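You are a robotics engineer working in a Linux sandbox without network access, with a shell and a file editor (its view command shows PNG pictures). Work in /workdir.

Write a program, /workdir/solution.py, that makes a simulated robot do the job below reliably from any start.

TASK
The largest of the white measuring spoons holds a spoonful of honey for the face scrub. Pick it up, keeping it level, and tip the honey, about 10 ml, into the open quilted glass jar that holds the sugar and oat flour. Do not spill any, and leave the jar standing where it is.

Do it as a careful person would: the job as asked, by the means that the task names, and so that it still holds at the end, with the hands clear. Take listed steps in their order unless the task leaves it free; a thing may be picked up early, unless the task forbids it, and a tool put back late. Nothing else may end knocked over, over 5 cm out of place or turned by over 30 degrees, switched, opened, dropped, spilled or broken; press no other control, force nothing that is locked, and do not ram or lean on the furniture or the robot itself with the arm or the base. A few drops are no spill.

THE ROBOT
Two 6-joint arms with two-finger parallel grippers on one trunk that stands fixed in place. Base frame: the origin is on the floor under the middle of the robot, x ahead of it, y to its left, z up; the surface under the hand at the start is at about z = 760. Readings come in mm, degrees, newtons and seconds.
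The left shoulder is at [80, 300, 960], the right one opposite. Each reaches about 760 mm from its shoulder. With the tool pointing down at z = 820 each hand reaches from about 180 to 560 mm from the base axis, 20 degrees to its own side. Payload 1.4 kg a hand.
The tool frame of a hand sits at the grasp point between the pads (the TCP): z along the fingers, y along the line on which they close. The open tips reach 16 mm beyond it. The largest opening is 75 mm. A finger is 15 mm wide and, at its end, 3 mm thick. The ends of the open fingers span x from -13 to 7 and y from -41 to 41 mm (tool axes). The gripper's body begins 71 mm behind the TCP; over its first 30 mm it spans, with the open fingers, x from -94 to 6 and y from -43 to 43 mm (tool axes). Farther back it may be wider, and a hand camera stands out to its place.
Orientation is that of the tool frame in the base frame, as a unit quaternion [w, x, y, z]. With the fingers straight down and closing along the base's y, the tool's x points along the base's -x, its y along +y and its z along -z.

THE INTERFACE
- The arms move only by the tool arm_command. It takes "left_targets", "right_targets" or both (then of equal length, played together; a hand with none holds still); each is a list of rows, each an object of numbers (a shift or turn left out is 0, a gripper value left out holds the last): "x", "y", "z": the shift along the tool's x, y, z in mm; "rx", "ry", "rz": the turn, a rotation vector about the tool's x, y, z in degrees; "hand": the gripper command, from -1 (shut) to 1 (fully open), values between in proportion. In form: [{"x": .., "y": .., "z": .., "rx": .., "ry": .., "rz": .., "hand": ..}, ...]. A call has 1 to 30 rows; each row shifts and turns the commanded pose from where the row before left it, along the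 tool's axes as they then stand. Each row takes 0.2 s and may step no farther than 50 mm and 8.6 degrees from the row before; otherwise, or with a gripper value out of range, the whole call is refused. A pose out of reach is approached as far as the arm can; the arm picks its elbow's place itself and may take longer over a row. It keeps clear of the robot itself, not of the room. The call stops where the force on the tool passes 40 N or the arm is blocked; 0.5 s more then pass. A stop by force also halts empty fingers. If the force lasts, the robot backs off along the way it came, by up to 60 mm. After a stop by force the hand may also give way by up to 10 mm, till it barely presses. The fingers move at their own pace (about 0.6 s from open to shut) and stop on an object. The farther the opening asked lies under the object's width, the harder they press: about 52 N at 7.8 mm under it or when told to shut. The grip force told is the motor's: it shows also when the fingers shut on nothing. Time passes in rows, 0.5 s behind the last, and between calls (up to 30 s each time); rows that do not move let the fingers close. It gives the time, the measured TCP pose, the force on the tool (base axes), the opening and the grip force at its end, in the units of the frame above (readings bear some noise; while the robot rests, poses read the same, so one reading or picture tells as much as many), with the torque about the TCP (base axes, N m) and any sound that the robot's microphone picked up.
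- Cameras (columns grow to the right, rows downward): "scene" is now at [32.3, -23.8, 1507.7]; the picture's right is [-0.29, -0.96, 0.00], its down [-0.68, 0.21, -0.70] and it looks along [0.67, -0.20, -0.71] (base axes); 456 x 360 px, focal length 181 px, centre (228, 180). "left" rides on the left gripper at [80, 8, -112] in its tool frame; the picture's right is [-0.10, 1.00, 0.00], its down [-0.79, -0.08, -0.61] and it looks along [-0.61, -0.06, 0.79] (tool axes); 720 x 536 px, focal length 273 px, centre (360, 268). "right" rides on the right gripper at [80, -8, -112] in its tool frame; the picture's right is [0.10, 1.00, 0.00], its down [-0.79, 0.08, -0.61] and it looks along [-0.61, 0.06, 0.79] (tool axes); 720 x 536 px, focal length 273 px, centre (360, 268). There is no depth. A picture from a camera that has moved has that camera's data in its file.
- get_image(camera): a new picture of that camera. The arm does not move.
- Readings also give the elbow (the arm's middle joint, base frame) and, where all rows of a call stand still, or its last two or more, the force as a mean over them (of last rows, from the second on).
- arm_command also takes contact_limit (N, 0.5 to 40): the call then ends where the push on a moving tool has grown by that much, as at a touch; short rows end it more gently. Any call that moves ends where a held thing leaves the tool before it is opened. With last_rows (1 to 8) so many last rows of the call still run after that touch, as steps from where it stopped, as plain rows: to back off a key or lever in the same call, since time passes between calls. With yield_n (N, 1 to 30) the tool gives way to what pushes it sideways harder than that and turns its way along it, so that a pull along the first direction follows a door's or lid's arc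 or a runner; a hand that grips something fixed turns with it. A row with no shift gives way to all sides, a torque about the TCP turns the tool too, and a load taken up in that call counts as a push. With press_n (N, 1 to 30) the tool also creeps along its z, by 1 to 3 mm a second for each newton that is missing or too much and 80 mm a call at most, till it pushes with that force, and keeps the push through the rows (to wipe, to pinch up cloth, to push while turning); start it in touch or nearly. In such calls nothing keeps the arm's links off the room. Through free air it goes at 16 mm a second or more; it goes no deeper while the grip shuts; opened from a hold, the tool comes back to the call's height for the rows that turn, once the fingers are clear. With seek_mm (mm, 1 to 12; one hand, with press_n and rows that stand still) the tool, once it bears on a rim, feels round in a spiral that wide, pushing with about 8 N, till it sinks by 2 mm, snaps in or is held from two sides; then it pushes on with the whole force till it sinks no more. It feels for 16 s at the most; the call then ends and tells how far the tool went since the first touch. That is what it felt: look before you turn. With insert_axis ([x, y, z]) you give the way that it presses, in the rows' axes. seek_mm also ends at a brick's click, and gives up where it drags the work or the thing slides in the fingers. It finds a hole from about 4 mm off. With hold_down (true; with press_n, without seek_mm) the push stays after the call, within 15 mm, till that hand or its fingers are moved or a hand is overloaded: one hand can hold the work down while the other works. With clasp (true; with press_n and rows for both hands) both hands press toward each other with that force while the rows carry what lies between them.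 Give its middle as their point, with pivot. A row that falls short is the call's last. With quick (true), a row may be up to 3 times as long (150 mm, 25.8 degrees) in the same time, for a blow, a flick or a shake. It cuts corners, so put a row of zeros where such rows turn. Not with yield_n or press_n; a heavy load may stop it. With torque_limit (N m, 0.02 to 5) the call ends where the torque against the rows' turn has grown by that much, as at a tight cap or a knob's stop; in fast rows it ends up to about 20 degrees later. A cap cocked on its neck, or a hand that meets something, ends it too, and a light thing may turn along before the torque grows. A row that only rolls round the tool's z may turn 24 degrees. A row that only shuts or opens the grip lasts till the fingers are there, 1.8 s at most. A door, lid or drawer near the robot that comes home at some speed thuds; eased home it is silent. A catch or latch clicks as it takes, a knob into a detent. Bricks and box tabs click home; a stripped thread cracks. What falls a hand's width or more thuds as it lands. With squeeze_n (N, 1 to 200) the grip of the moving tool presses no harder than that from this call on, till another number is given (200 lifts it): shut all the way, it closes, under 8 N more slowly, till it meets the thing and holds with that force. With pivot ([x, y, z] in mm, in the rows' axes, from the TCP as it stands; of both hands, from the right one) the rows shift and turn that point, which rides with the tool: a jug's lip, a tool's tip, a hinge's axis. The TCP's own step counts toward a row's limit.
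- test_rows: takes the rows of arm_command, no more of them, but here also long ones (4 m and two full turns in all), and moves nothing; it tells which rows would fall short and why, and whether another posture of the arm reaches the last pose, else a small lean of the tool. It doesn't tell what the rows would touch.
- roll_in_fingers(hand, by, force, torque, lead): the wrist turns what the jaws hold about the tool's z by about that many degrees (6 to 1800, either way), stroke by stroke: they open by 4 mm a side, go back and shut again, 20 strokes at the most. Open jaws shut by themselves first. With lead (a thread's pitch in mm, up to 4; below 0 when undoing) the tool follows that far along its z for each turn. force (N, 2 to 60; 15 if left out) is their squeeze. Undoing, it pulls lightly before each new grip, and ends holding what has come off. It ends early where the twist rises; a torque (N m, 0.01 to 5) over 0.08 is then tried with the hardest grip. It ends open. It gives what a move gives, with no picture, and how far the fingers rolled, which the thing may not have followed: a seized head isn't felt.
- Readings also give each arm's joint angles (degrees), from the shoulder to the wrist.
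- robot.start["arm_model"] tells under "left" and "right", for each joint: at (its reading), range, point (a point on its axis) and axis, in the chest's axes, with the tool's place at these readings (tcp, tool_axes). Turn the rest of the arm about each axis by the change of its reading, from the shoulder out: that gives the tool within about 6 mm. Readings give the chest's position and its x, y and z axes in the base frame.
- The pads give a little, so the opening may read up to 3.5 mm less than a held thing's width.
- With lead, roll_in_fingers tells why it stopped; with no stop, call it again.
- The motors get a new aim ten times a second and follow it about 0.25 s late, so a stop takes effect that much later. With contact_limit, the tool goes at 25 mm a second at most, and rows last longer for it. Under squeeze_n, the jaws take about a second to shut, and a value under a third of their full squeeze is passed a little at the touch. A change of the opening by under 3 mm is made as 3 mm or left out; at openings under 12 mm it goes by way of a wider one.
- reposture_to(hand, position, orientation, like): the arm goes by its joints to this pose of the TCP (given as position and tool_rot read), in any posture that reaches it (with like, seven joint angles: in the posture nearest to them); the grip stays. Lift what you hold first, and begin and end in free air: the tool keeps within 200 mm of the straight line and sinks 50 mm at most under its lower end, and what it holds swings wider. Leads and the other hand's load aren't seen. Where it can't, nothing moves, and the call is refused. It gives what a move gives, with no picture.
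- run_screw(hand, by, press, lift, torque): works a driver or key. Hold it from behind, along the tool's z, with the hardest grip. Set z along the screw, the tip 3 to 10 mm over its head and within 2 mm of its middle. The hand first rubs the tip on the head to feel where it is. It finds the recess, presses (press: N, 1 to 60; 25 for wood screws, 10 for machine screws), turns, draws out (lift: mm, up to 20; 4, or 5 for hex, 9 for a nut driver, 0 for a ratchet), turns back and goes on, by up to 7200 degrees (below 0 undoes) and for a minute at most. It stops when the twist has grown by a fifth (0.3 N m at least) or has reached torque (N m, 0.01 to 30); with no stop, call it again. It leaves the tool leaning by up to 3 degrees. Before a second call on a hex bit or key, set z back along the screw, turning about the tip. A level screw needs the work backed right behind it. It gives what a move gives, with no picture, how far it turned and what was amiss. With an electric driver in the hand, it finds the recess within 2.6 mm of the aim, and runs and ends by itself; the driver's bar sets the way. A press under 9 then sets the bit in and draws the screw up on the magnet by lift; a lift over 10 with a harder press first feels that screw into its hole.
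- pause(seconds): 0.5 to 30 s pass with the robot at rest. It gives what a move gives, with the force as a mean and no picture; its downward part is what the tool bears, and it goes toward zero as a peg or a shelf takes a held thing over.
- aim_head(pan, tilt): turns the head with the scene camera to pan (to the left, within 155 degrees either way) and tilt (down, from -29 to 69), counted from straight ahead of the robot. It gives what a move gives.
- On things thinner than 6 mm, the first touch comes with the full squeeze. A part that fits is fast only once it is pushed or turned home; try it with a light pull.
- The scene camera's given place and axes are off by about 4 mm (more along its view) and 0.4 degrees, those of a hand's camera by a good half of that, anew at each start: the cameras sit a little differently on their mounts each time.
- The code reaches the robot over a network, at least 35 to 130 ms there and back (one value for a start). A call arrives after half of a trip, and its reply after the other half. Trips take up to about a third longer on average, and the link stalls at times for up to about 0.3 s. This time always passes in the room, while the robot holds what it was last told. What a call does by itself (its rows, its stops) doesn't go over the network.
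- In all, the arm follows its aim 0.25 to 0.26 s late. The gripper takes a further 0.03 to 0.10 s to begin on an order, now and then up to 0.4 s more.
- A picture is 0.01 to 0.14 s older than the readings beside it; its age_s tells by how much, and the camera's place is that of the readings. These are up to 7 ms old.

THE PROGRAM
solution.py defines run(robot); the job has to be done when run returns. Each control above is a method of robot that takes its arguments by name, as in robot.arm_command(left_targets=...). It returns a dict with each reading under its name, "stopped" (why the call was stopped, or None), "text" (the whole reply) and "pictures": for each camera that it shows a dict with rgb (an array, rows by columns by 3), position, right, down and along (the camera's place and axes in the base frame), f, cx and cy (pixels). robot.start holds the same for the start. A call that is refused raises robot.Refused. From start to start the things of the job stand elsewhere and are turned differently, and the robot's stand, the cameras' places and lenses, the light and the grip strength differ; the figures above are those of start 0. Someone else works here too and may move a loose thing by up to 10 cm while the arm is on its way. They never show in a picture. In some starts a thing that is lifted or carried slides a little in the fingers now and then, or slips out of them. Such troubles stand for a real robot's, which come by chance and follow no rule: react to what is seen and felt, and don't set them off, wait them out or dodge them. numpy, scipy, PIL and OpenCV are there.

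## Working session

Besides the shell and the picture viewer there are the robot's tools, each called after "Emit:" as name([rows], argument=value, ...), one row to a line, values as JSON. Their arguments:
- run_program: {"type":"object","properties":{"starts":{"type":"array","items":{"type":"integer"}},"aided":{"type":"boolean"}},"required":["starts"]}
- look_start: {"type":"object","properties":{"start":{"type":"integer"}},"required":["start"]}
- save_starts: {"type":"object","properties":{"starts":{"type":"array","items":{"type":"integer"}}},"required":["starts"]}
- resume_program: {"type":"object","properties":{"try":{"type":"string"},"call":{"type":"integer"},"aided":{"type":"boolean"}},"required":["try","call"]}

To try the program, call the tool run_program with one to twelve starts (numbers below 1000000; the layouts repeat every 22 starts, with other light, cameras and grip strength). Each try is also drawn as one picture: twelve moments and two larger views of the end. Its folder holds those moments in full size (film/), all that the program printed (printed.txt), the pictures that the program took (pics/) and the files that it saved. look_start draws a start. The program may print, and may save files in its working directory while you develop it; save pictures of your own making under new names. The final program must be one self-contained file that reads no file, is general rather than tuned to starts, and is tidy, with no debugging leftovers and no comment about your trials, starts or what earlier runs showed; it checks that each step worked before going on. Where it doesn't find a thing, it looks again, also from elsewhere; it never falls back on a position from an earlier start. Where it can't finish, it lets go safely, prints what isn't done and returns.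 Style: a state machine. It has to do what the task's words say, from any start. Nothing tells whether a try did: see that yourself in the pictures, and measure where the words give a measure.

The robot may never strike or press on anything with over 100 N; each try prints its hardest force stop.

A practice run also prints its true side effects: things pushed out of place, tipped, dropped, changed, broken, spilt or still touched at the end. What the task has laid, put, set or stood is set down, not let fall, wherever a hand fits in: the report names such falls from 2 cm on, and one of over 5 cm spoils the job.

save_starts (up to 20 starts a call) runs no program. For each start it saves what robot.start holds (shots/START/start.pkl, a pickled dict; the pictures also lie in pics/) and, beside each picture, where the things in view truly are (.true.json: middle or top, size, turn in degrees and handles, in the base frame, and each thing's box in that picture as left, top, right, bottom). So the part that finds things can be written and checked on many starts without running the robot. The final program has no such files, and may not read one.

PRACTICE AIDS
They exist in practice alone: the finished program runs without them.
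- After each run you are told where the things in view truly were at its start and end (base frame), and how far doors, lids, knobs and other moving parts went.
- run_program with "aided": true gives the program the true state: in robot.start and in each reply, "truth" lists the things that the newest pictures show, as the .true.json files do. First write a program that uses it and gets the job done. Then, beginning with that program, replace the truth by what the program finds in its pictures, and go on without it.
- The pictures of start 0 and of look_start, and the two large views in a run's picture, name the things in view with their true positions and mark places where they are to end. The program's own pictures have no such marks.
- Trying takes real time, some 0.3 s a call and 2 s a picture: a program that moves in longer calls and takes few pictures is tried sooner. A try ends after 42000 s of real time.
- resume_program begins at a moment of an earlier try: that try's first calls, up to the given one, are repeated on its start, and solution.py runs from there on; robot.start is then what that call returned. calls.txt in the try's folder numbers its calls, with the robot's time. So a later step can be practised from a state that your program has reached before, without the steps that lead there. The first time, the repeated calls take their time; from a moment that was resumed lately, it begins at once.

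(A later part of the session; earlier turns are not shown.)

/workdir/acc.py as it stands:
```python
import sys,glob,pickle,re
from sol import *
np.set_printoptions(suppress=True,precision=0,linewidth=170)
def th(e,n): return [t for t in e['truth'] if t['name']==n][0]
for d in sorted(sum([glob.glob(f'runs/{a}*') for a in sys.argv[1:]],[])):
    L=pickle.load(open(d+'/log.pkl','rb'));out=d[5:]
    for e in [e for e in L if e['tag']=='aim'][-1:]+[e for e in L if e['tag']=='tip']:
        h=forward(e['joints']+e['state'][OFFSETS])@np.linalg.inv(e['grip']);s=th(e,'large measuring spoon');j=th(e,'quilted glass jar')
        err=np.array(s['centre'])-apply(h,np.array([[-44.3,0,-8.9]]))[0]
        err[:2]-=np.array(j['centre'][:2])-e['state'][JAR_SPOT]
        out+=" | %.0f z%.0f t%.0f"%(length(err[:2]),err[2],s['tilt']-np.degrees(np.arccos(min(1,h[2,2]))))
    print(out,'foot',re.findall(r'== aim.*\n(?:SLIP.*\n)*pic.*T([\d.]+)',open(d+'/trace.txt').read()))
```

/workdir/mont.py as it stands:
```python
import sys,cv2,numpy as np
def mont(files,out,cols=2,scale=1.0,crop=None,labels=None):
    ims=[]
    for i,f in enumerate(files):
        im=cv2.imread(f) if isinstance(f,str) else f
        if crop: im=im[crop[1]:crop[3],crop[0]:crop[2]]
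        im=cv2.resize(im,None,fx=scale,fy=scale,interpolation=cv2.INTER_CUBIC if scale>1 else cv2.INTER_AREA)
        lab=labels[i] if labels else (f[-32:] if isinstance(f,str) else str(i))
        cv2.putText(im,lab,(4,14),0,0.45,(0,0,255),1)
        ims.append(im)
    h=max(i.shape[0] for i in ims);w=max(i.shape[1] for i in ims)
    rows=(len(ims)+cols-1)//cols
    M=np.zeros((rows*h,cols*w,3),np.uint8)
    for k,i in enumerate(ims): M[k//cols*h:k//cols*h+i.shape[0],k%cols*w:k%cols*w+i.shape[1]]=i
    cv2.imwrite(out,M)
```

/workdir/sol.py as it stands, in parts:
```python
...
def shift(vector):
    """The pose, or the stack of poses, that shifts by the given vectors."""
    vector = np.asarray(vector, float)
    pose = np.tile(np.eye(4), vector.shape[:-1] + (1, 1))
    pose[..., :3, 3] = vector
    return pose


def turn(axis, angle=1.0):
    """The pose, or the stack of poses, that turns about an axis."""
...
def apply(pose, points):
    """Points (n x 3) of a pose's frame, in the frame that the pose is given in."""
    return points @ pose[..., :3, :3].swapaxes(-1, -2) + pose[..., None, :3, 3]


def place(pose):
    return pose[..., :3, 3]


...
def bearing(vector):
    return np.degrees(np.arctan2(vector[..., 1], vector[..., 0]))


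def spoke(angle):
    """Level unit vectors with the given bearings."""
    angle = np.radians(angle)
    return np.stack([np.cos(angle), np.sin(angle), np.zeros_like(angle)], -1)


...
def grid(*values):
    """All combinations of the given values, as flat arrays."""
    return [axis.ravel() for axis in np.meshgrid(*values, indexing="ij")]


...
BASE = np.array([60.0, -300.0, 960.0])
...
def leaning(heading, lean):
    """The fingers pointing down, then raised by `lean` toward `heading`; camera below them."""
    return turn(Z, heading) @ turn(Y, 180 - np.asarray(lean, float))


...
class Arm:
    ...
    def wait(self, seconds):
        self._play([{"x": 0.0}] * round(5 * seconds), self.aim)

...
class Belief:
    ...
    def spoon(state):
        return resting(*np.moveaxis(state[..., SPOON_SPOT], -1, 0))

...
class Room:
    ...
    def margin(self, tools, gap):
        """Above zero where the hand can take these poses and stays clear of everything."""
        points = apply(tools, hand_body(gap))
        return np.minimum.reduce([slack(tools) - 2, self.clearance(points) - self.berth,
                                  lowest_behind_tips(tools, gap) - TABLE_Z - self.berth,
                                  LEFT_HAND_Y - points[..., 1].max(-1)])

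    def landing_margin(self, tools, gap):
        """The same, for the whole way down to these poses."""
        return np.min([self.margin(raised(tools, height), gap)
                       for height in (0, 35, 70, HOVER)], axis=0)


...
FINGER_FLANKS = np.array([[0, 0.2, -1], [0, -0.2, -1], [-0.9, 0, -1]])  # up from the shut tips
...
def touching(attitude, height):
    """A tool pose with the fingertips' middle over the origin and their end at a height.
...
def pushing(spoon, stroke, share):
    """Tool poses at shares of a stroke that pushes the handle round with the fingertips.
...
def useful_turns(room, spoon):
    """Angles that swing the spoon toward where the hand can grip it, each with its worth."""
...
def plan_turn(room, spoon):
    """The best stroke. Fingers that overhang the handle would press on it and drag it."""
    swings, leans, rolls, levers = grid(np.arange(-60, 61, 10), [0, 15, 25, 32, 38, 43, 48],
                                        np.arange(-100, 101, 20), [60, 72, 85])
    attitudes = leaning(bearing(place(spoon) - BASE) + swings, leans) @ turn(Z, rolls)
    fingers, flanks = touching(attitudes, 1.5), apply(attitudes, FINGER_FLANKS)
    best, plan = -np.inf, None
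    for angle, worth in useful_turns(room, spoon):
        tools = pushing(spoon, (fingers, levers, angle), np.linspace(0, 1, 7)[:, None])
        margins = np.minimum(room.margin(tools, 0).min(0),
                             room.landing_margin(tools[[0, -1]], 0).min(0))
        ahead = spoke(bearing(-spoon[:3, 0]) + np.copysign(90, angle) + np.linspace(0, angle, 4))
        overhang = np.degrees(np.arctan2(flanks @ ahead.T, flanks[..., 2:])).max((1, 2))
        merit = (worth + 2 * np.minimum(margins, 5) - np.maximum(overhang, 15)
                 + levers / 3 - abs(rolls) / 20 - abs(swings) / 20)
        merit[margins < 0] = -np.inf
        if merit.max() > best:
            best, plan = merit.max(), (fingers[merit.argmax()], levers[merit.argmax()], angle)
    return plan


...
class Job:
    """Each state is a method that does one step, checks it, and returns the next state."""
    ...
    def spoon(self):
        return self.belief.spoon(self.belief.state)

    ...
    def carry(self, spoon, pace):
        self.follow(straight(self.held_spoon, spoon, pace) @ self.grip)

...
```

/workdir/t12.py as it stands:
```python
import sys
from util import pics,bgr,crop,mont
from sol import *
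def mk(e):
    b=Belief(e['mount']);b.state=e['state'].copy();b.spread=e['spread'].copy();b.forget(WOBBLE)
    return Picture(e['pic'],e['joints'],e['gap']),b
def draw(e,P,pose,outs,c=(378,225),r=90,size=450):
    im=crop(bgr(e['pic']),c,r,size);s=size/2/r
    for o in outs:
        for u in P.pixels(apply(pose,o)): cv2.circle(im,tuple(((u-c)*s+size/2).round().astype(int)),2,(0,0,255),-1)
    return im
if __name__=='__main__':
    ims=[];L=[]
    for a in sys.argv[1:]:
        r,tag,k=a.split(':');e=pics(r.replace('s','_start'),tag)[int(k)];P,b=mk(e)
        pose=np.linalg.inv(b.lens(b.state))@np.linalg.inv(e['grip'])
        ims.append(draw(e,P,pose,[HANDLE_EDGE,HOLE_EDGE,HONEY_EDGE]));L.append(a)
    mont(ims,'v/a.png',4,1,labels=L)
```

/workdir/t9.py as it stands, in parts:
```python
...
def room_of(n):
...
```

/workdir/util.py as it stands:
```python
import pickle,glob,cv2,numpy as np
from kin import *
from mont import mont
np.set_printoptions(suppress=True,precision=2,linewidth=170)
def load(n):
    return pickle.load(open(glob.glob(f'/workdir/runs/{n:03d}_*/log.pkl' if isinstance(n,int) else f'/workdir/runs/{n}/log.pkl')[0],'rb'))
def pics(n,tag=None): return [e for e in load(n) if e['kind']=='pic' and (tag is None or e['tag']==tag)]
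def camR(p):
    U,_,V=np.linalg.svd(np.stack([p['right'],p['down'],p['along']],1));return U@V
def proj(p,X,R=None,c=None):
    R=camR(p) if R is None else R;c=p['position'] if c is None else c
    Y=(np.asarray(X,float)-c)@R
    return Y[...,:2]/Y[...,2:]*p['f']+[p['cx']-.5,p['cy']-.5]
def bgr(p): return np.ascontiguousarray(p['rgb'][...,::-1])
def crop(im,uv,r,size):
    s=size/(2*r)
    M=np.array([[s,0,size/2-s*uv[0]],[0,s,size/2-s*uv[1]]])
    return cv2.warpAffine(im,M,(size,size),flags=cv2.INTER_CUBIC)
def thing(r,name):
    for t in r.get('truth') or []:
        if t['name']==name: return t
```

```bash
cd /workdir && cat runs/020_start55004/trace.txt | cut -c1-260 | head -40; echo; cat runs/020_start55010/trace.txt | cut -c1-300 | sed -n '/== lift/,$p' | head -50; cat t11.py; python3 acc.py 020
```

```text
== search 0
pic 0 5.8 tcp [ 446.7 -137.2 1027.4] gap 75.1 bel [-44.3   0.  768.9] 0 0 true ([690.0, -70.0, 769.0], 126.0, 0) (0.9) S0.61 (0.3) J0.64 (1.1)
== survey 5.8
pic 1 12.1 tcp [524.2 -78.9 982.7] gap 75.1 bel [694.6 -70.5 768.9] 124 0 true ([690.0, -70.0, 769.0], 126.0, 0) (0.2) S0.74 (1.6) J0.64 (1.0)
pic 2 23.0 tcp [ 538.8 -122.7  978.3] gap 75.1 bel [690.5 -77.9 768.9] 124 0 true ([690.0, -70.0, 769.0], 126.0, 0) (0.2) S0.93 (1.5) J0.76 (0.9)
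pic 3 25.7 tcp [501.5 -59.6 968.2] gap 75.1 bel [687.4 -74.3 768.9] 125 0 true ([690.0, -70.0, 769.0], 126.0, 0) (0.4) S0.91 (3.0) J0.64 (2.3)
== choose 25.7 None (np.int64(85), np.int64(-30))
== turn_handle 25.7
pic 4 33.0 tcp [709.1 -97.3 913.4] gap 0.0 bel [683.1 -71.2 768.9] 125 0 true ([690.0, -70.0, 769.0], 126.0, 0) T0.95 (3.1) J0.14
pic 5 35.9 tcp [711.6 -95.1 846.8] gap 0.0 bel [684.8 -72.2 768.9] 125 0 true ([690.0, -70.0, 769.0], 126.0, 0) T0.92 (1.2) J0.09
pic 6 38.8 tcp [720.8 -92.7 806.4] gap 0.0 bel [683.9 -72.4 768.9] 126 0 true ([690.0, -70.0, 769.0], 126.0, 0) T0.77 (1.8) J0.03
pic 7 47.5 tcp [724.1 -91.7 775.6] gap 0.0 bel [683.8 -72.1 768.9] 125 0 true ([690.0, -70.0, 769.0], 126.0, 0) J0.00
pic 8 54.2 tcp [724.1 -91.7 775.6] gap 0.0 bel [683.8 -72.1 768.9] 125 0 true ([660.0, -86.0, 770.0], 102.0, 10)
== relocate 56.4
pic 9 64.4 tcp [510.7 -94.9 989.3] gap 75.1 bel [647.8 -85.5 768.9] 95 0 true ([657.0, -87.0, 769.0], 102.0, 0) (0.5) S0.91 (0.3) J0.74 (1.9)
pic 10 75.2 tcp [ 517.5 -128.1  980.1] gap 75.1 bel [649.8 -86.5 768.9] 101 0 true ([657.0, -87.0, 769.0], 102.0, 0) (0.5) S0.82 (3.8) J0.61 (4.4)
== choose 75.2 (array([380. ,  20. , 777.8]), 41, 130.0, 'grip', -38)
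== fetch 75.2
pic 11 86.6 tcp [624.4 -59.  903.9] gap 66.0 bel [650.4 -90.8 768.9] 101 0 true ([657.0, -87.0, 769.0], 102.0, 0) T0.58 (3.6) J0.19
pic 12 89.2 tcp [629.2 -55.2 851.9] gap 66.0 bel [650.  -89.9 768.9] 101 0 true ([657.0, -87.0, 769.0], 102.0, 0) T0.71 (2.6) J0.20
pic 13 92.1 tcp [633.9 -54.3 805.1] gap 66.0 bel [649.1 -89.4 768.9] 101 0 true ([657.0, -87.0, 769.0], 102.0, 0) T0.57 (1.9) J0.00
pic 14 97.8 tcp [637.  -52.9 778.4] gap 66.0 bel [648.9 -89.5 768.9] 101 0 true ([657.0, -87.0, 769.0], 102.0, 0) T0.60 (3.3) J0.00
== relocate 132.8
pic 15 140.3 tcp [420.3 -83.4 990.6] gap 74.5 bel [346.6  -9.2 768.9] 41 0 true ([358.0, -6.0, 769.0], 40.0, 0) (1.0) S0.95 (0.2) J0.79 (2.1)
pic 16 143.4 tcp [361.  -10.  973.3] gap 74.5 bel [349.   -7.9 768.9] 39 0 true ([358.0, -6.0, 769.0], 40.0, 0) (0.9) S0.96 (1.4) J0.64 (2.2)
== choose 143.4
== pick 143.4
pic 17 149.5 tcp [342.3 -12.1 904.4] gap 45.6 bel [347.6  -7.6 768.9] 39 0 true ([358.0, -6.0, 769.0], 40.0, 0) T0.72 (3.2) J0.33
pic 18 152.2 tcp [345.2 -11.5 849. ] gap 45.6 bel [348.2  -8.2 768.9] 39 0 true ([358.0, -6.0, 769.0], 40.0, 0) T0.87 (1.7) J0.18
pic 19 154.9 tcp [344.4 -10.5 807.4] gap 45.6 bel [348.4  -8.4 768.9] 39 0 true ([358.0, -6.0, 769.0], 40.0, 0) T0.85 (2.9) J0.00
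pic 20 160.2 tcp [344.3 -11.2 777.6] gap 45.6 bel [348.   -8.4 768.9] 39 0 true ([358.0, -6.0, 769.0], 40.0, 0) T0.67 (2.9) J0.00
== lift 164.2
pic 21 166.8 tcp [343.9 -11.1 790.9] gap 19.7 bel [347.4  -8.3 781.6] 39 0 true ([358.0, -6.0, 782.0], 38.0, 0) G0.44[ 0.3 -0.4  1.1 -0.1 -0.7 -0.1]
pic 22 172.5 tcp [345.2 -12.3 910. ] gap 19.7 bel [348.8  -9.5 900.6] 39 0 true ([359.0, -7.0, 901.0], 38.0, 1) G0.34[ 0.7 -0.2  0.7 -0.4 -0.4 -0.4]
== sight_jar 172.5
pic 23 177.0 tcp [416.1 -45.6 960.5] gap 19.7 bel [419.6 -42.7 951.2] 40 0 true ([428.0, -38.0, 953.0], 40.0, 0) G0.31[ 1.3 -0.6 -0.8 -0.4 -0.3 -0.4] J0.59 (2.2)
== aim 177.0 (array([-20. ,   0.4,  -0.6]), 112)
pic 24 186.1 tcp [440.  -84.2 900.3] gap 19.7 bel [444.5 -84.2 891. ] 1 0 true ([454.0, -83.0, 892.0], 0.0, 0) G0.40[ 1.9 -0.2 -0.1 -0.5  0.8 -0.6] T0.96
== tip 186.1
pic 25 191.3 tcp [449.2 -69.2 924.9] gap 19.7 bel [449.9 -67.7 914.6] -13 26 true ([459.0, -65.0, 915.0], -14.0, 26) G0.45[ 2.2 -0.2  0.3 -0.4  1.4 -0.4]

== lift 112.1
pic 14 114.7 tcp [ 293.9 -278.5  791.8] gap 19.0 bel [ 295.6 -282.7  782.5] -69 0 true ([305.0, -283.0, 774.0], -68.0, 0) G0.39[-6.  -0.2 -6.4  0.7  0.7  0.7]
== recover 114.7
== put_down 114.7
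== relocate 126.6
pic 15 140.9 tcp [ 320.1 -232.  1034. ] gap 75.0 bel [ 295.8 -282.6  768.9] -68 0 true ([305.0, -284.0, 769.0], -67.0, 0) (0.9) S0.96 (0.3) J0.62 (1.8)
pic 16 152.4 tcp [ 375.7 -196.4  989.2] gap 75.0 bel [ 294.1 -281.7  768.9] -68 0 true ([305.0, -284.0, 769.0], -67.0, 0) (0.7) S0.97 (1.3) J0.67 (3.2)
== choose 152.4
== pick 152.4
pic 17 158.2 tcp [ 292.5 -278.3  907.7] gap 46.1 bel [ 293.9 -282.5  768.9] -68 0 true ([305.0, -284.0, 769.0], -67.0, 0) T0.74 (0.6) J0.15
pic 18 160.9 tcp [ 292.5 -278.1  847.1] gap 46.1 bel [ 293.6 -282.5  768.9] -68 0 true ([305.0, -284.0, 769.0], -67.0, 0) T0.93 (1.2) J0.18
pic 19 163.5 tcp [ 291.4 -277.2  807.7] gap 46.1 bel [ 293.4 -282.2  768.9] -68 0 true ([305.0, -284.0, 769.0], -67.0, 0) T0.84 (0.8) J0.13
pic 20 169.0 tcp [ 291.2 -277.8  777.7] gap 46.1 bel [ 293.3 -282.1  768.9] -68 0 true ([305.0, -284.0, 769.0], -67.0, 0) T0.72 (1.9) J0.00
== lift 172.8
pic 21 175.1 tcp [ 291.5 -277.5  791.3] gap 19.5 bel [ 293.3 -281.7  781.9] -67 0 true ([303.0, -285.0, 782.0], -66.0, 0) G0.49[ 1.3 -0.2 -0.8  0.4  0.3  0.4]
pic 22 180.7 tcp [ 291.8 -278.9  909.3] gap 19.5 bel [ 293.5 -283.1  900. ] -68 0 true ([302.0, -285.0, 899.0], -67.0, 0) G0.50[ 1.5 -0.2 -1.3  0.4  0.2  0.4]
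== sight_jar 180.7
pic 23 189.7 tcp [411.5 -83.6 960.4] gap 19.5 bel [414.7 -86.8 951. ] -45 0 true ([423.0, -88.0, 950.0], -45.0, 1) G0.41[ 1.1 -0.2 -1.   0.4 -0.   0.4] J0.52 (1.3)
== aim 189.7 (array([-30. , -25.4,  -0.2]), 112)
pic 24 195.7 tcp [448.7 -13.9 901.6] gap 19.5 bel [452.8 -15.8 892.2] -25 0 true ([462.0, -18.0, 891.0], -24.0, 1) G0.43[ 1.1 -0.2 -1.   0.4 -0.   0.4] T0.46
== sight_jar 195.7
pic 25 200.0 tcp [464.2  41.  962.7] gap 19.5 bel [468.8  41.  953.3] -0 0 true ([477.0, 40.0, 951.0], 1.0, 1) G0.42[ 1.4  0.  -1.3  0.1  0.5  0.1] J0.53 (1.9)
== aim 200.0 (array([-30. , -25.3,  -0.2]), 112)
pic 26 210.6 tcp [447.6 -14.7 900.4] gap 19.5 bel [451.7 -16.6 891. ] -25 0 true ([461.0, -18.0, 889.0], -24.0, 1) G0.41[ 1.1 -0.2 -1.   0.4 -0.   0.4] T0.49
== tip 210.6
pic 27 215.8 tcp [454.1 -14.4 921.1] gap 19.5 bel [455.6 -12.7 911. ] -28 27 true ([463.0, -13.0, 909.0], -27.0, 26) G0.46[ 1.3  0.  -0.8  0.3  0.4  0.3]
pic 28 221.1 tcp [465.5 -27.2 936.9] gap 19.5 bel [465.4 -21.4 928.4] -21 55 true ([472.0, -22.0, 925.0], -20.0, 55) G0.40[ 1.2 -0.2 -0.8  0.4  0.6  0.4]
pic 29 226.4 tcp [478.  -50.3 946.7] gap 19.5 bel [477.5 -41.2 941.7] 7 84 true ([484.0, -40.0, 940.0], 7.0, 83) G0.45[ 0.7  0.   0.   0.3 -0.   0.3]
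pic 30 231.7 tcp [484.  -77.8 940.9] gap 19.5 bel [484.1 -67.5 940.7] 45 112 true ([491.0, -65.0, 940.0], 45.0, 112) G0.34[ 1.1 -0.2 -1.   0.1  0.6  0.1]
== put_down 239.5
== inspect 280.8
pic 31 286.6 tcp [ 371.5 -229.5  981.1] gap 74.6 bel [ 293.1 -282.   768.9] -68 0 true ([308.0, -284.0, 769.0], -67.0, 0) (0.7) S0.00 J0.68 (3.5)
from util import *
import sys
r=sys.argv[1]; tags=sys.argv[2].split(',')
P=[(i,e) for i,e in enumerate(pics(r)) if e['tag'] in tags]
mont([bgr(e['pic']) for i,e in P],'v/a.png',int(sys.argv[3]) if len(sys.argv)>3 else 4,float(sys.argv[4]) if len(sys.argv)>4 else 0.62,labels=[f"{i} {e['tag']}" for i,e in P])
020_start55000 | 1 z0 t1 | 1 z-0 t1 | 1 z-1 t1 | 1 z-3 t1 | 2 z-4 t1 foot ['0.95']
020_start55001 | 1 z0 t2 | 3 z1 t2 | 2 z2 t2 | 1 z1 t3 | 1 z1 t3 foot ['0.96']
020_start55002 | 1 z-2 t-0 | 2 z-1 t0 | 1 z-1 t-0 | 1 z-2 t0 | 2 z-1 t0 foot ['0.97']
020_start55003 | 2 z-1 t1 | 2 z-1 t-1 | 3 z-1 t-1 | 4 z-1 t-1 | 4 z-0 t-1 foot ['0.94']
020_start55004 | 3 z1 t-0 | 1 z0 t-0 | 2 z-0 t-0 | 2 z-3 t-1 | 2 z-3 t0 foot ['0.96']
020_start55005 | 2 z-1 t1 | 4 z-1 t-0 | 3 z-0 t-0 | 4 z1 t-0 | 5 z1 t-0 foot ['0.95']
020_start55006 | 2 z-2 t0 | 2 z-1 t0 | 2 z-2 t1 | 1 z-0 t0 | 1 z1 t1 foot ['0.93']
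020_start55007 | 1 z0 t1 | 1 z1 t0 | 1 z-0 t1 | 1 z-2 t0 | 1 z-2 t1 foot ['0.95']
020_start55008 | 2 z-1 t2 | 2 z-1 t-0 | 3 z-1 t-1 | 3 z-0 t-1 | 2 z2 t-1 foot ['0.91']
020_start55009 | 3 z-2 t-0 | 2 z-2 t-0 | 3 z-2 t-0 | 1 z-2 t0 | 3 z-1 t0 foot ['0.89']
020_start55010 | 1 z-2 t1 | 1 z-2 t-1 | 2 z-3 t-0 | 3 z-2 t-1 | 4 z-1 t0 foot ['0.46', '0.49']
```

```bash
cd /workdir && python3 - <<'E'
from util import *
P=pics('020_start55004'); Q=pics('020_start55010')
ims=[bgr(P[i]['pic']) for i in (6,7,8,9)]+[bgr(Q[i]['pic']) for i in (24,26)]
mont(ims,'v/a.png',3,0.85,labels=['4:6','4:7','4:8','4:9','10:24','10:26'])
E
```

```text
(no output)
```

View /workdir/v/a.png

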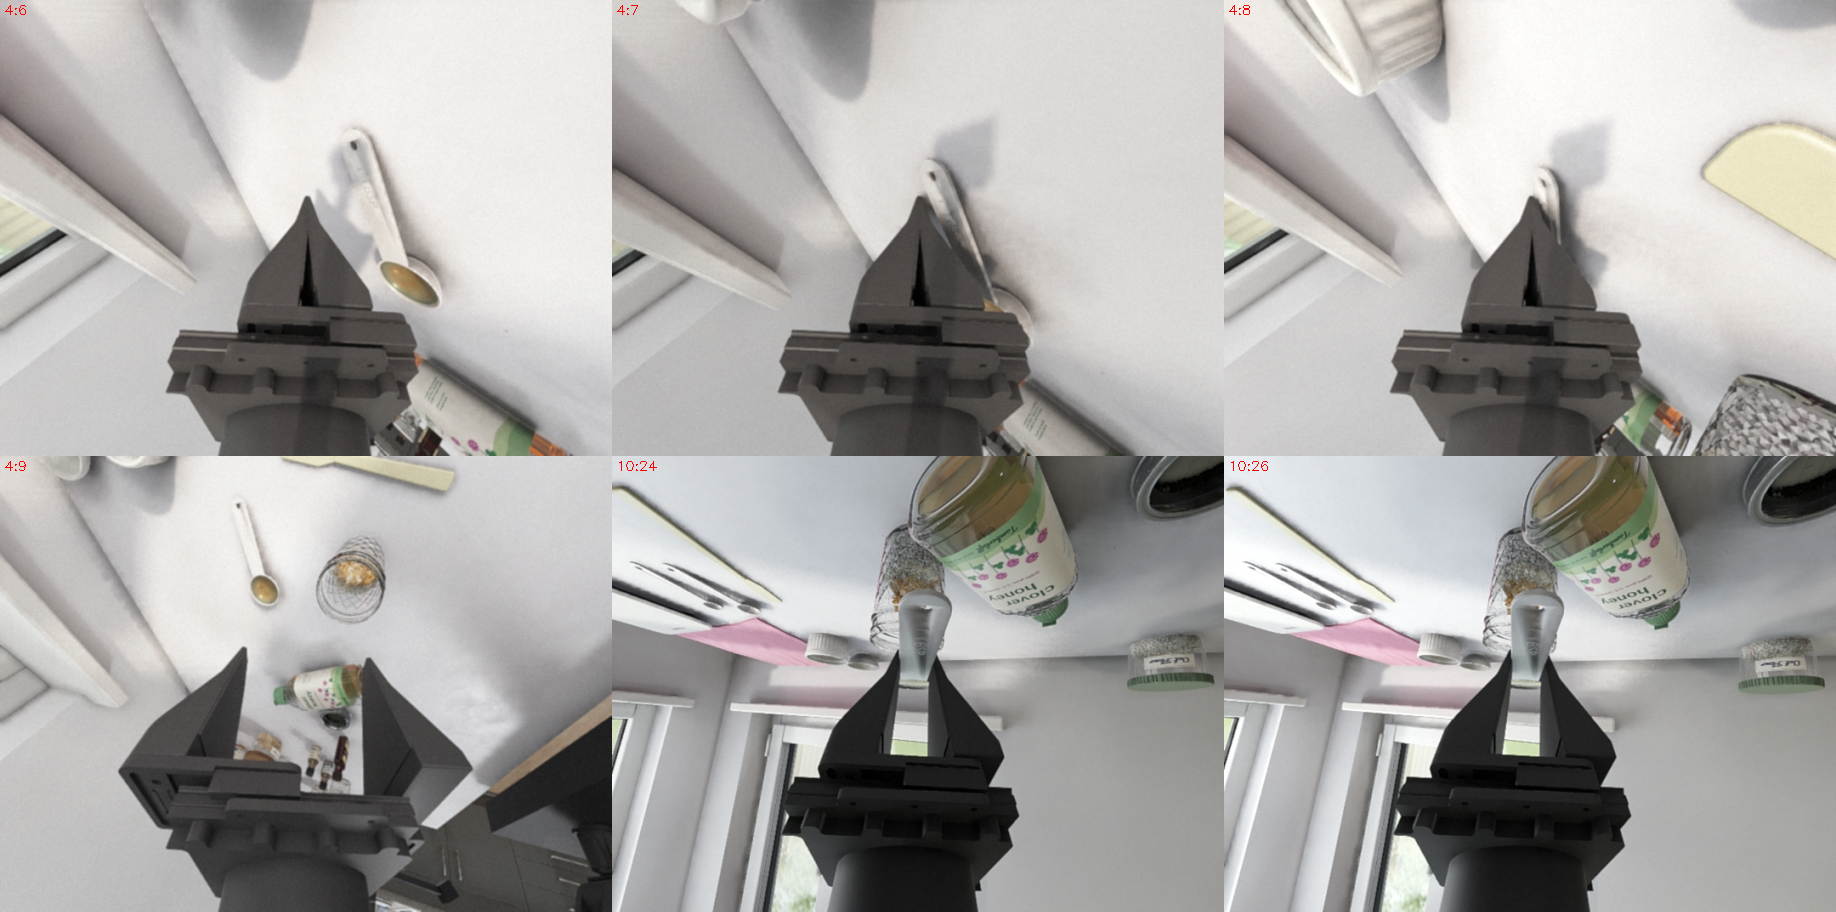

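```bash
cd /workdir && grep -H "TILT" runs/0{13,14,15,16,17,18,20}*/printed.txt | cut -c1-120; echo; grep -l turn_handle runs/0{13,14,15,16,17,18,20}*/trace.txt | while read f; do echo $f $(grep -h "== choose" $f | head -1 | cut -c1-90); done; cat t20.py; cat util.py
```

```text
runs/020_start55004/printed.txt:TILT turn_handle 54.2 10 gap 0.0

runs/013_start1104/trace.txt == choose 25.9 None (np.int64(85), np.int64(-30))
runs/013_start1106/trace.txt == choose 26.7 None (np.int64(85), np.int64(-60))
runs/013_start1111/trace.txt == choose 36.3 None (np.int64(85), np.int64(50))
runs/013_start1112/trace.txt == choose 30.0 None (np.int64(72), np.int64(-45))
runs/014_start1104/trace.txt == choose 25.5 None (np.int64(85), np.int64(-30))
runs/015_start1112/trace.txt == choose 30.0 None (np.int64(72), np.int64(-45))
runs/017_start3304/trace.txt == choose 25.5 None (np.int64(85), np.int64(-30))
runs/017_start3306/trace.txt == choose 26.8 None (np.int64(85), np.int64(-60))
runs/018_start3311/trace.txt == choose 36.9 None (np.int64(85), np.int64(50))
runs/018_start4411/trace.txt == choose 35.5 None (np.int64(85), np.int64(55))
runs/020_start55004/trace.txt == choose 25.7 None (np.int64(85), np.int64(-30))
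runs/020_start55006/trace.txt == choose 26.3 None (np.int64(85), np.int64(-60))
import os;os.environ['OMP_NUM_THREADS']='1';os.environ['OPENBLAS_NUM_THREADS']='1'
from t9 import *
from multiprocessing import Pool
from collections import Counter
big=sys.argv[1]=='big';N=int(sys.argv[2])
def job(n):
    room,b=room_of(n.replace('s','_start'));s0=b.state.copy();rng=np.random.default_rng(1);C=Counter();C0=Room.CORNER;fails=[]
    k=0
    while k<N:
        g=rng.normal(0,[7,9]);s=s0.copy();s[18:20]+=g+rng.normal(0,1.5,2);s[20]+=rng.normal(0,1.5);s[21:]+=g+rng.normal(0,1.5,2)
        room.CORNER=C0+[*g,0]
        if big: s[18:20]+=rng.uniform(30,100)*spoke(rng.uniform(0,360))[:2];s[20]+=rng.uniform(-30,30)
        b.state=s
        if big and room.clearance(apply(b.spoon(s),SPOON_BODY))<20: continue
        k+=1;c=chain(room,b.spoon(s));C[''.join(x[0] for x in c)]+=1
        if c[-1] in('FAIL','LOOP'): fails.append(tuple(s[18:21].round().astype(int).tolist()))
    return n,dict(C),s0[21:].round(),fails
with Pool(2) as p:
    for r in p.imap(job,sys.argv[3:]): print(*r,flush=True)
import pickle,glob,cv2,numpy as np
from kin import *
from mont import mont
np.set_printoptions(suppress=True,precision=2,linewidth=170)
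def load(n):
    return pickle.load(open(glob.glob(f'/workdir/runs/{n:03d}_*/log.pkl' if isinstance(n,int) else f'/workdir/runs/{n}/log.pkl')[0],'rb'))
def pics(n,tag=None): return [e for e in load(n) if e['kind']=='pic' and (tag is None or e['tag']==tag)]
def camR(p):
    U,_,V=np.linalg.svd(np.stack([p['right'],p['down'],p['along']],1));return U@V
def proj(p,X,R=None,c=None):
    R=camR(p) if R is None else R;c=p['position'] if c is None else c
    Y=(np.asarray(X,float)-c)@R
    return Y[...,:2]/Y[...,2:]*p['f']+[p['cx']-.5,p['cy']-.5]
def bgr(p): return np.ascontiguousarray(p['rgb'][...,::-1])
def crop(im,uv,r,size):
    s=size/(2*r)
    M=np.array([[s,0,size/2-s*uv[0]],[0,s,size/2-s*uv[1]]])
    return cv2.warpAffine(im,M,(size,size),flags=cv2.INTER_CUBIC)
def thing(r,name):
    for t in r.get('truth') or []:
        if t['name']==name: return tgrep: runs/016*/trace.txt: No such file or directory
```

```bash
cd /workdir && cat t9.py; cat > t30.py <<'E'
from t9 import *
def detail(room, spoon):
    swings, leans, rolls, levers = grid(np.arange(-60, 61, 10), [0, 15, 25, 32, 38, 43, 48],
                                        np.arange(-100, 101, 20), [60, 72, 85])
    attitudes = leaning(bearing(place(spoon) - BASE) + swings, leans) @ turn(Z, rolls)
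    fingers, flanks = touching(attitudes, 1.5), apply(attitudes, FINGER_FLANKS)
    for angle, worth in useful_turns(room, spoon):
        tools = pushing(spoon, (fingers, levers, angle), np.linspace(0, 1, 7)[:, None])
        margins = np.minimum(room.margin(tools, 0).min(0), room.landing_margin(tools[[0, -1]], 0).min(0))
        ahead = spoke(bearing(-spoon[:3, 0]) + np.copysign(90, angle) + np.linspace(0, angle, 4))
        ov = np.degrees(np.arctan2(flanks @ ahead.T, flanks[..., 2:])); overhang=ov.max((1, 2))
        merit = (worth + 2 * np.minimum(margins, 5) - np.maximum(overhang, 15) + levers / 3 - abs(rolls) / 20 - abs(swings) / 20)
        merit[margins < 0] = -np.inf
        i=merit.argmax(); ok=margins>=0
        if not ok.any(): print('  ',angle,'none'); continue
        j=np.where(ok,overhang,999).argmin()
        print('  ',angle,'worth %.0f merit %.0f'%(worth,merit[i]),'sw/lean/roll/lever',swings[i],leans[i],rolls[i],levers[i],'margin %.1f'%margins[i],'overhang',ov[i].max(1).round(),'| least %.0f'%overhang[j],swings[j],leans[j],rolls[j],levers[j],'m %.1f'%margins[j])
for n in sys.argv[1:]:
    room,b=room_of(n.replace('s','_start'));print(n,b.state[18:21]);detail(room,b.spoon(b.state))
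E
python3 t30.py 020s55004 017s3304 014s1104 020s55006 018s4411 015s1112
```

```text
import sys,time
from t12 import *
def room_of(n):
    E=pics(n);k=[i for i,e in enumerate(E) if e['tag'] not in('search','survey','relocate')];k=k[0] if k else len(E)
    b=mk(E[min(k,len(E)-1)])[1];V=[]
    for e in E[:k]:
        P=mk(e)[0];tc=np.linalg.inv(b.lens(b.state));fg=FINGER_HULL+37.5*Y
        for part in (fg,fg*[1,-1,1],PALM_HULL): P.open[P.cover(apply(tc,part))]=0
        Ci=np.linalg.inv(b.camera(P,b.state));v=np.where(P.things(),P.open,-P.open)
        v[P.cover(apply(Ci@b.spoon(b.state),SPOON_BODY))]=-1;v[P.cover(apply(Ci@b.jar(b.state),JAR_BODY))]=0
        V.append((P,v))
    return Room(V,b,11),b
def chain(room,S):
    out=[]
    for _ in range(6):
        if plan_pick(room,S) is not None: return out+['pick %.0f'%pick_margins(room,S).max()]
        p=plan_fetch(room,S)
        if p: m=room.landing_margin(S@p[0],BOWL_GAP);S=p[1];out.append('fetch(m%.0f g%.0f h%d ->%.0f,%.0f,%.0f)'%(m,bearing(p[0][:3,2]),p[2],*place(S)[:2],bearing(S[:3,0])));continue
        p=plan_turn(room,S)
        if p: S=swung(S,p[2]);out.append('turn(l%d %d)'%p[1:]);continue
        return out+['FAIL']
    return out+['LOOP']
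if __name__=='__main__':
    ims=[]
    for n in sys.argv[1:]:
        room,b=room_of(n.replace('s','_start'));t=time.time()
        H=(room.distance==0).sum(-1);ims.append(cv2.applyColorMap((np.clip(H*14+(H>0)*25,0,255)).astype(np.uint8)[::-1,::-1],cv2.COLORMAP_TURBO))
        print(n,*chain(room,b.spoon(b.state)),'%.1fs'%(time.time()-t))
    mont(ims,'v/a.png',4,2,labels=sys.argv[1:])
020s55004 [657.64 -34.92 125.05]
   -50 none
   -45 worth 22 merit -14 sw/lean/roll/lever 20 48 -40 60 margin 1.2 overhang [56. 39. 28.] | least 56 20 48 -40 60 m 1.2
   -30 worth 15 merit -14 sw/lean/roll/lever 0 48 -60 85 margin 2.1 overhang [58. 39. 34.] | least 54 -30 43 80 72 m 0.6
017s3304 [659.97 -31.73 125.69]
   -50 none
   -45 none
   -30 worth 14 merit -15 sw/lean/roll/lever -30 48 80 85 margin 3.5 overhang [36. 59. 54.] | least 54 -30 43 80 72 m 0.2
014s1104 [658.26 -31.02 125.43]
   -50 none
   -45 worth 23 merit -15 sw/lean/roll/lever 20 48 -40 60 margin 0.1 overhang [56. 39. 28.] | least 56 20 48 -40 60 m 0.1
   -30 worth 16 merit -13 sw/lean/roll/lever -30 48 80 85 margin 3.4 overhang [36. 59. 54.] | least 54 -30 43 80 72 m 0.6
020s55006 [618.74  22.87 136.52]
   -60 worth 62 merit 37 sw/lean/roll/lever 10 48 -60 85 margin 3.7 overhang [58. 38. 42.] | least 49 -10 48 0 60 m 0.3
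   -45 worth 55 merit 29 sw/lean/roll/lever 10 48 -60 85 margin 3.7 overhang [58. 38. 40.] | least 49 -10 48 0 60 m 0.3
   -30 worth 47 merit 22 sw/lean/roll/lever 10 48 -60 85 margin 3.7 overhang [58. 38. 36.] | least 49 -10 48 0 60 m 0.3
018s4411 [ 662.74 -179.99  -85.68]
   55 worth 131 merit 122 sw/lean/roll/lever 20 43 0 85 margin 3.9 overhang [44. 44.  1.] | least 39 0 38 0 60 m 1.0
   45 worth 124 merit 113 sw/lean/roll/lever 20 43 0 85 margin 3.3 overhang [44. 44.  1.] | least 39 0 38 0 60 m 1.0
   30 worth 116 merit 106 sw/lean/roll/lever 20 43 0 85 margin 3.4 overhang [44. 43.  1.] | least 39 0 38 0 60 m 1.0
   -10 worth 50 merit 71 sw/lean/roll/lever 20 48 40 85 margin 6.4 overhang [-39. -45.   6.] | least -18 40 48 -60 60 m 7.5
   -10 worth 43 merit 63 sw/lean/roll/lever 20 48 40 85 margin 6.4 overhang [-39. -45.   6.] | least -18 40 48 -60 60 m 7.5
   -10 worth 35 merit 56 sw/lean/roll/lever 20 48 40 85 margin 6.4 overhang [-39. -45.   6.] | least -18 40 48 -60 60 m 7.5
015s1112 [603.84 -55.72 154.29]
   50 worth 3 merit 16 sw/lean/roll/lever 0 48 -20 72 margin 3.3 overhang [ 17. -15.  13.] | least -6 20 48 40 60 m 3.8
   45 worth -5 merit 10 sw/lean/roll/lever 0 48 -20 72 margin 3.3 overhang [ 11. -19.  13.] | least -12 20 48 60 60 m 1.0
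   30 worth -12 merit 7 sw/lean/roll/lever 0 48 -20 85 margin 3.3 overhang [ -8. -30.  10.] | least -31 30 48 100 60 m 0.7
   -45 worth 45 merit 33 sw/lean/roll/lever 0 43 0 72 margin 4.0 overhang [44. 44.  1.] | least 42 0 38 -20 60 m 0.2
   -45 worth 38 merit 25 sw/lean/roll/lever 0 43 0 72 margin 4.0 overhang [44. 44.  1.] | least 42 0 38 -20 60 m 0.2
   -30 worth 30 merit 19 sw/lean/roll/lever -20 48 -20 85 margin 3.3 overhang [44. 44. -0.] | least 39 -20 43 -20 60 m 3.7
```

```bash
cd /workdir && grep -n "" runs/020_start55004/calls.txt | sed -n '1,3p;20,34p;76,90p' | cut -c1-110; cat > mkprobe.py <<'E'
import sys,pickle,numpy as np
def probe(run, pic, body):
    e=[x for x in pickle.load(open(f'runs/{run}/log.pkl','rb')) if x['kind']=='pic'][pic]
    s=open('sol.py').read()
    s+=f'''

np.set_printoptions(suppress=True, precision=1, linewidth=200)
class R:
    def __init__(s,r): s.r=r; s.start=dict(r.start); s.Refused=r.Refused; s.sp=None
    def note(s,x):
        s.last=x
        for t in x.get('truth') or []:
            if t['name']=='large measuring spoon': s.sp=t
        return x
    def arm_command(s,**k): return s.note(s.r.arm_command(**k))
    def get_image(s,**k): return s.note(s.r.get_image(**k))
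def run(robot):
    r=R(robot); r.start=r.get_image(camera='right')
    j=Job(r); j.belief.state=np.array({e['state'].tolist()}); j.belief.spread=np.array({e['spread'].tolist()}); j.belief.mount=np.array({e['mount'].tolist()})
    j.grip={'None' if e['grip'] is None else 'np.array(%s)'%e['grip'].tolist()}
'''+body
    open('solution.py','w').write(s)
E
```

```text
1:1 1.4 s arm_command
2:2 2.4 s arm_command
3:3 5.8 s arm_command
20:20 43.8 s arm_command
21:21 45.4 s arm_command
22:22 46.6 s arm_command
23:23 47.5 s arm_command
24:24 47.6 s get_image
25:25 54.2 s arm_command
26:26 54.2 s get_image
27:27 56.4 s arm_command
28:28 59.6 s arm_command
29:29 61.0 s arm_command
30:30 64.4 s arm_command
31:31 64.4 s get_image
32:32 71.4 s arm_command
33:33 75.2 s arm_command
34:34 75.3 s get_image
76:76 160.3 s get_image
77:77 163.2 s arm_command
78:78 164.2 s arm_command
79:79 166.8 s arm_command
80:80 166.8 s get_image
81:81 172.5 s arm_command
82:82 172.5 s get_image
83:83 177.0 s arm_command
84:84 177.1 s get_image
85:85 182.7 s arm_command
86:86 183.8 s arm_command
87:87 185.0 s arm_command
88:88 186.1 s arm_command
89:89 186.2 s get_image
90:90 191.3 s arm_command
```

```bash
cd /workdir && python3 - <<'E'
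from mkprobe import probe
probe('020_start55004',21,'''
    base = j.held_spoon
    for k, a in enumerate((10, 14, 18, 22, 27, 33)):
        p = shift([0, -40.0*k, 30]) @ base
        j.carry(p, 10); j.carry(p @ turn(X, a), 8); j.arm.wait(4)
        print(a, r.sp['centre'], r.sp['yaw'], r.sp['tilt'])
        j.carry(p, 8); j.arm.wait(1)
    j.carry(shift([0, -100, 200]) @ base, 10)
    robot.aim_head(pan=-10, tilt=60)
    r.get_image(camera='scene'); r.get_image(camera='right')
''')
E
```

```text
(no output)
```

Emit:
resume_program(try="020_start55004", call=80, aided=true)

```text
start 55004: the program crashed; ended at 167 s after 1 calls; force stops 0; side effects: none; picture: runs/021_start55004/film.png
truly, at the start (base frame, mm): large measuring spoon middle [690.0, -70.0, 769.0], turned 126.0 degrees; quilted glass jar middle [513.0, -85.0, 811.0], turned 168.0 degrees; vanilla cap middle [510.0, 345.0, 858.0], turned -78.0 degrees; vanilla extract bottle middle [510.0, 345.0, 811.0], turned -78.0 degrees; metal screw band middle [535.0, 249.0, 768.0], turned -60.0 degrees; small measuring spoon middle [541.0, -299.0, 765.0], turned -2.0 degrees; flat metal lid middle [535.0, 248.0, 761.0], turned -76.0 degrees; medium measuring spoon middle [559.0, -250.0, 766.0], turned 7.0 degrees; mixing spatula middle [520.0, -175.0, 762.0], turned -12.0 degrees; lid middle [550.0, 485.0, 834.0], turned -105.0 degrees; kitchen scale middle [525.0, -475.0, 769.0], turned -90.0 degrees; honey bottle middle [566.0, 141.0, 788.0], turned -66.0 degrees; tea tree oil bottle middle [550.0, 485.0, 800.0], turned -105.0 degrees; kitchen scale tare button middle [439.0, -530.0, 779.0], slid to -0.0 (shut 0.0, open 2.0); honey cap middle [643.0, 175.0, 788.0], turned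 -66.0 degrees; honey flip lid middle [655.0, 180.0, 789.0], turned to 0.0 degrees (shut 0.0, open 165.0)
truly, at the end (base frame, mm): large measuring spoon middle [358.0, -6.0, 782.0], turned 38.0 degrees; quilted glass jar middle [513.0, -85.0, 811.0], turned 168.0 degrees; vanilla cap middle [510.0, 345.0, 858.0], turned -78.0 degrees; vanilla extract bottle middle [510.0, 345.0, 811.0], turned -78.0 degrees; metal screw band middle [535.0, 249.0, 768.0], turned -60.0 degrees; flat metal lid middle [535.0, 248.0, 761.0], turned -76.0 degrees; mixing spatula middle [520.0, -175.0, 762.0], turned -12.0 degrees; honey bottle middle [566.0, 141.0, 788.0], turned -66.0 degrees; lid middle [550.0, 485.0, 834.0], turned -105.0 degrees; tea tree oil bottle middle [550.0, 485.0, 800.0], turned -105.0 degrees; honey cap middle [643.0, 175.0, 788.0], turned -66.0 degrees; medium measuring spoon middle [559.0, -250.0, 766.0], turned 7.0 degrees; gift jar lid middle [505.0, 600.0, 811.0], turned -90.0 degrees; small gift jar middle [505.0, 600.0, 788.0], turned -90.0 degrees; small measuring spoon middle [541.0, -299.0, 765.0], turned -2.0 degrees; brown sugar tub lid middle [735.0, 435.0, 832.0], turned -76.0 degrees
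truly, parts that move: kitchen scale tare button slides from 0 (shut) to 2 (open) mm: -0 at the start, -0 to -0 on the way, -0 at the end; honey flip lid turns from 0 (shut) to 165 (open) degrees: 0 at the start, 0 to 0 on the way, 0 at the end
, 0.010021040598752416, -0.04057768565599835, -0.005475118490235171, 0.027106436015011892, 0.011636303762513506, 0.031382034739315084, -0.0012801283238737964, 0.007108286791463318, 0.0006745304263129387, -7.240594535078933, 8.197354128591456, 1.334608219235352, -4.847942405984947, 10.858315253829451], [0.23676737853201676, -0.002024013302851122, 0.0032387627307459564, -0.0014664344353535752, 0.0017944587507282678, -0.005889906509624949, -0.005501460971735556, -0.00493739400283555, 0.004478535045507747, -0.0016791434206894816, 0.001687238919981466, 0.00027827484493111017, -0.0029828277083391625, -4.8148152554105274e-05, 0.0012442893159756055, -0.00020299348523279942, 0.0009240386311263607, -0.0006292903305337256, -1.3314477255524826, 1.3346082192354007, 0.2564542638918136, -0.8777970015809872, 1.837001005030531], [-0.8933407936489517, 0.021144656296335922, -0.03293851567370954, -0.016347111278029413, 8.519003850097949e-06, -0.016146249137478138, -0.03622814876251947, 0.023244578541919653, 0.037338374043939866, 0.018306326478269953, 0.007826625955623504, 0.008091898675485456, -0.0033872022118281967, -0.007548487328239202, 0.004493917412895086, 0.003025207861483795, -0.0009315352734981302, 1.504114759722737e-05, 5.184568896642133, -4.847942405985144, -0.8777970015809885, 3.591167769299402, -6.872217877326762], [1.8789304129713558, 0.030130636169124914, -0.05561577139572976, 0.016087811496129416, -0.020196990086080054, 0.02507840992013094, 0.09027679027635312, 0.003550158406597005, 0.06487516038333141, 0.002250434791876281, -0.03816654172150526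, -0.005277346520916052, 0.012269381161099328, 0.005263249143373076, 0.018286312640304985, 0.0002922620700232599, 0.0026095816227766876, 0.0005155821166660309, -10.287241484140578, 10.858315253829652, 1.8370010050304961, -6.872217877326608, 14.87463008775775]]); j.belief.mount=np.array([[0.0955241125517115, -0.7865514866301255, -0.6100917167124529, 80.20332608691302], [0.9954270855914891, 0.07563209905397045, 0.058349831735192294, -8.585371297375843], [0.00024737025446992496, -0.6128756354046311, 0.7901793431464327, -112.03846609215282], [0.0, 0.0, 0.0, 1.0]])
  File "solution.py", line 881, in __init__
    self.arm = Arm(robot)
               ~~~^^^^^^^
  File "solution.py", line 202, in __init__
    self._read(robot.start)
    ~~~~~~~~~~^^^^^^^^^^^^^
  File "solution.py", line 206, in _read
    quaternion = np.roll(reply["right_tool_rot"], -1)
                         ~~~~~^^^^^^^^^^^^^^^^^^
KeyError: 'right_tool_rot'
```

```bash
cd /workdir && sed -i "s/r=R(robot); r.start=r.get_image(camera='right')/r=R(robot); r.start=dict(robot.pause(seconds=0.5), pictures=r.get_image(camera='right')['pictures'])/" mkprobe.py && python3 - <<'E'
s=open('/workdir/mkprobe.py').read()
s=s.replace("    j=Job(r); j.belief.state","    j=Job(r)\n    j.belief.state")
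open('/workdir/mkprobe.py','w').write(s)
from mkprobe import probe
probe('020_start55004',21,'''
    base = j.held_spoon
    for k, a in enumerate((10, 14, 18, 22, 27, 33)):
        p = shift([0, -40.0*k, 30]) @ base
        j.carry(p, 10); j.carry(p @ turn(X, a), 8); j.arm.wait(4)
        print(a, r.sp['centre'], r.sp['yaw'], r.sp['tilt'])
        j.carry(p, 8); j.arm.wait(1)
    j.carry(shift([0, -260, 200]) @ base, 10)
    robot.aim_head(pan=-10, tilt=60)
    r.get_image(camera='scene'); r.get_image(camera='right')
''')
E
python3 -m py_compile solution.py && ls runs | tail -3
```

```text
020_start55009
020_start55010
021_start55004
```

Emit:
resume_program(try="020_start55004", call=80, aided=true)

```text
start 55004: the program ran to its end; ended at 255 s after 36 calls; force stops 0; side effects: spilled 4 ml or g; something was spilt; picture: runs/022_start55004/film.png
truly, at the start (base frame, mm): large measuring spoon middle [690.0, -70.0, 769.0], turned 126.0 degrees; quilted glass jar middle [513.0, -85.0, 811.0], turned 168.0 degrees; vanilla cap middle [510.0, 345.0, 858.0], turned -78.0 degrees; vanilla extract bottle middle [510.0, 345.0, 811.0], turned -78.0 degrees; metal screw band middle [535.0, 249.0, 768.0], turned -60.0 degrees; small measuring spoon middle [541.0, -299.0, 765.0], turned -2.0 degrees; flat metal lid middle [535.0, 248.0, 761.0], turned -76.0 degrees; medium measuring spoon middle [559.0, -250.0, 766.0], turned 7.0 degrees; mixing spatula middle [520.0, -175.0, 762.0], turned -12.0 degrees; lid middle [550.0, 485.0, 834.0], turned -105.0 degrees; kitchen scale middle [525.0, -475.0, 769.0], turned -90.0 degrees; honey bottle middle [566.0, 141.0, 788.0], turned -66.0 degrees; tea tree oil bottle middle [550.0, 485.0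, 800.0], turned -105.0 degrees; kitchen scale tare button middle [439.0, -530.0, 779.0], slid to -0.0 (shut 0.0, open 2.0); honey cap middle [643.0, 175.0, 788.0], turned -66.0 degrees; honey flip lid middle [655.0, 180.0, 789.0], turned to 0.0 degrees (shut 0.0, open 165.0)
truly, at the end (base frame, mm): large measuring spoon middle [354.0, -262.0, 989.0], turned 39.0 degrees; quilted glass jar middle [513.0, -85.0, 811.0], turned 168.0 degrees; vanilla cap middle [510.0, 345.0, 858.0], turned -78.0 degrees; vanilla extract bottle middle [510.0, 345.0, 811.0], turned -78.0 degrees; metal screw band middle [535.0, 249.0, 768.0], turned -60.0 degrees; flat metal lid middle [535.0, 248.0, 761.0], turned -76.0 degrees; lid middle [585.0, 415.0, 834.0], turned -80.0 degrees; lavender oil bottle middle [585.0, 415.0, 800.0], turned -80.0 degrees; lid middle [550.0, 485.0, 834.0], turned -105.0 degrees; honey bottle middle [566.0, 141.0, 788.0], turned -66.0 degrees; tea tree oil bottle middle [550.0, 485.0, 800.0], turned -105.0 degrees; honey cap middle [643.0, 175.0, 788.0], turned -66.0 degrees; honey flip lid middle [655.0, 180.0, 789.0], turned to 0.0 degrees (shut 0.0, open 165.0); mixing spatula middle [520.0, -175.0, 762.0], turned -12.0 degrees; small measuring spoon middle [541.0, -299.0, 765.0], turned -2.0 degrees; medium measuring spoon middle [559.0, -250.0, 766.0], turned 7.0 degrees
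truly, parts that move: kitchen scale tare button slides from 0 (shut) to 2 (open) mm: -0 at the start, -0 to -0 on the way, -0 at the end; honey flip lid turns from 0 (shut) to 165 (open) degrees: 0 at the start, 0 to 0 on the way, 0 at the end
10 [357.0, -4.0, 815.0] 38.0 9
14 [353.0, -44.0, 814.0] 39.0 13
18 [359.0, -81.0, 820.0] 39.0 18
22 [358.0, -121.0, 820.0] 39.0 22
27 [358.0, -160.0, 821.0] 39.0 27
33 [357.0, -200.0, 820.0] 38.0 33
```

```bash
cd /workdir && cp sol.py solution.py && ls runs/022_start55004/pics runs/022_start55004/film | tr '\n' ' '
```

```text
runs/022_start55004/film: 00_167s.png 01_176s.png 02_176s.png 03_188s.png 04_201s.png 05_214s.png 06_214s.png 07_228s.png 08_242s.png 09_255s.png 10_255s.png 11_255s.png  runs/022_start55004/pics: 103_right.json 103_right.png 105_right.json 105_right.png 144_scene.json 144_scene.png 145_right.json 145_right.png 
```

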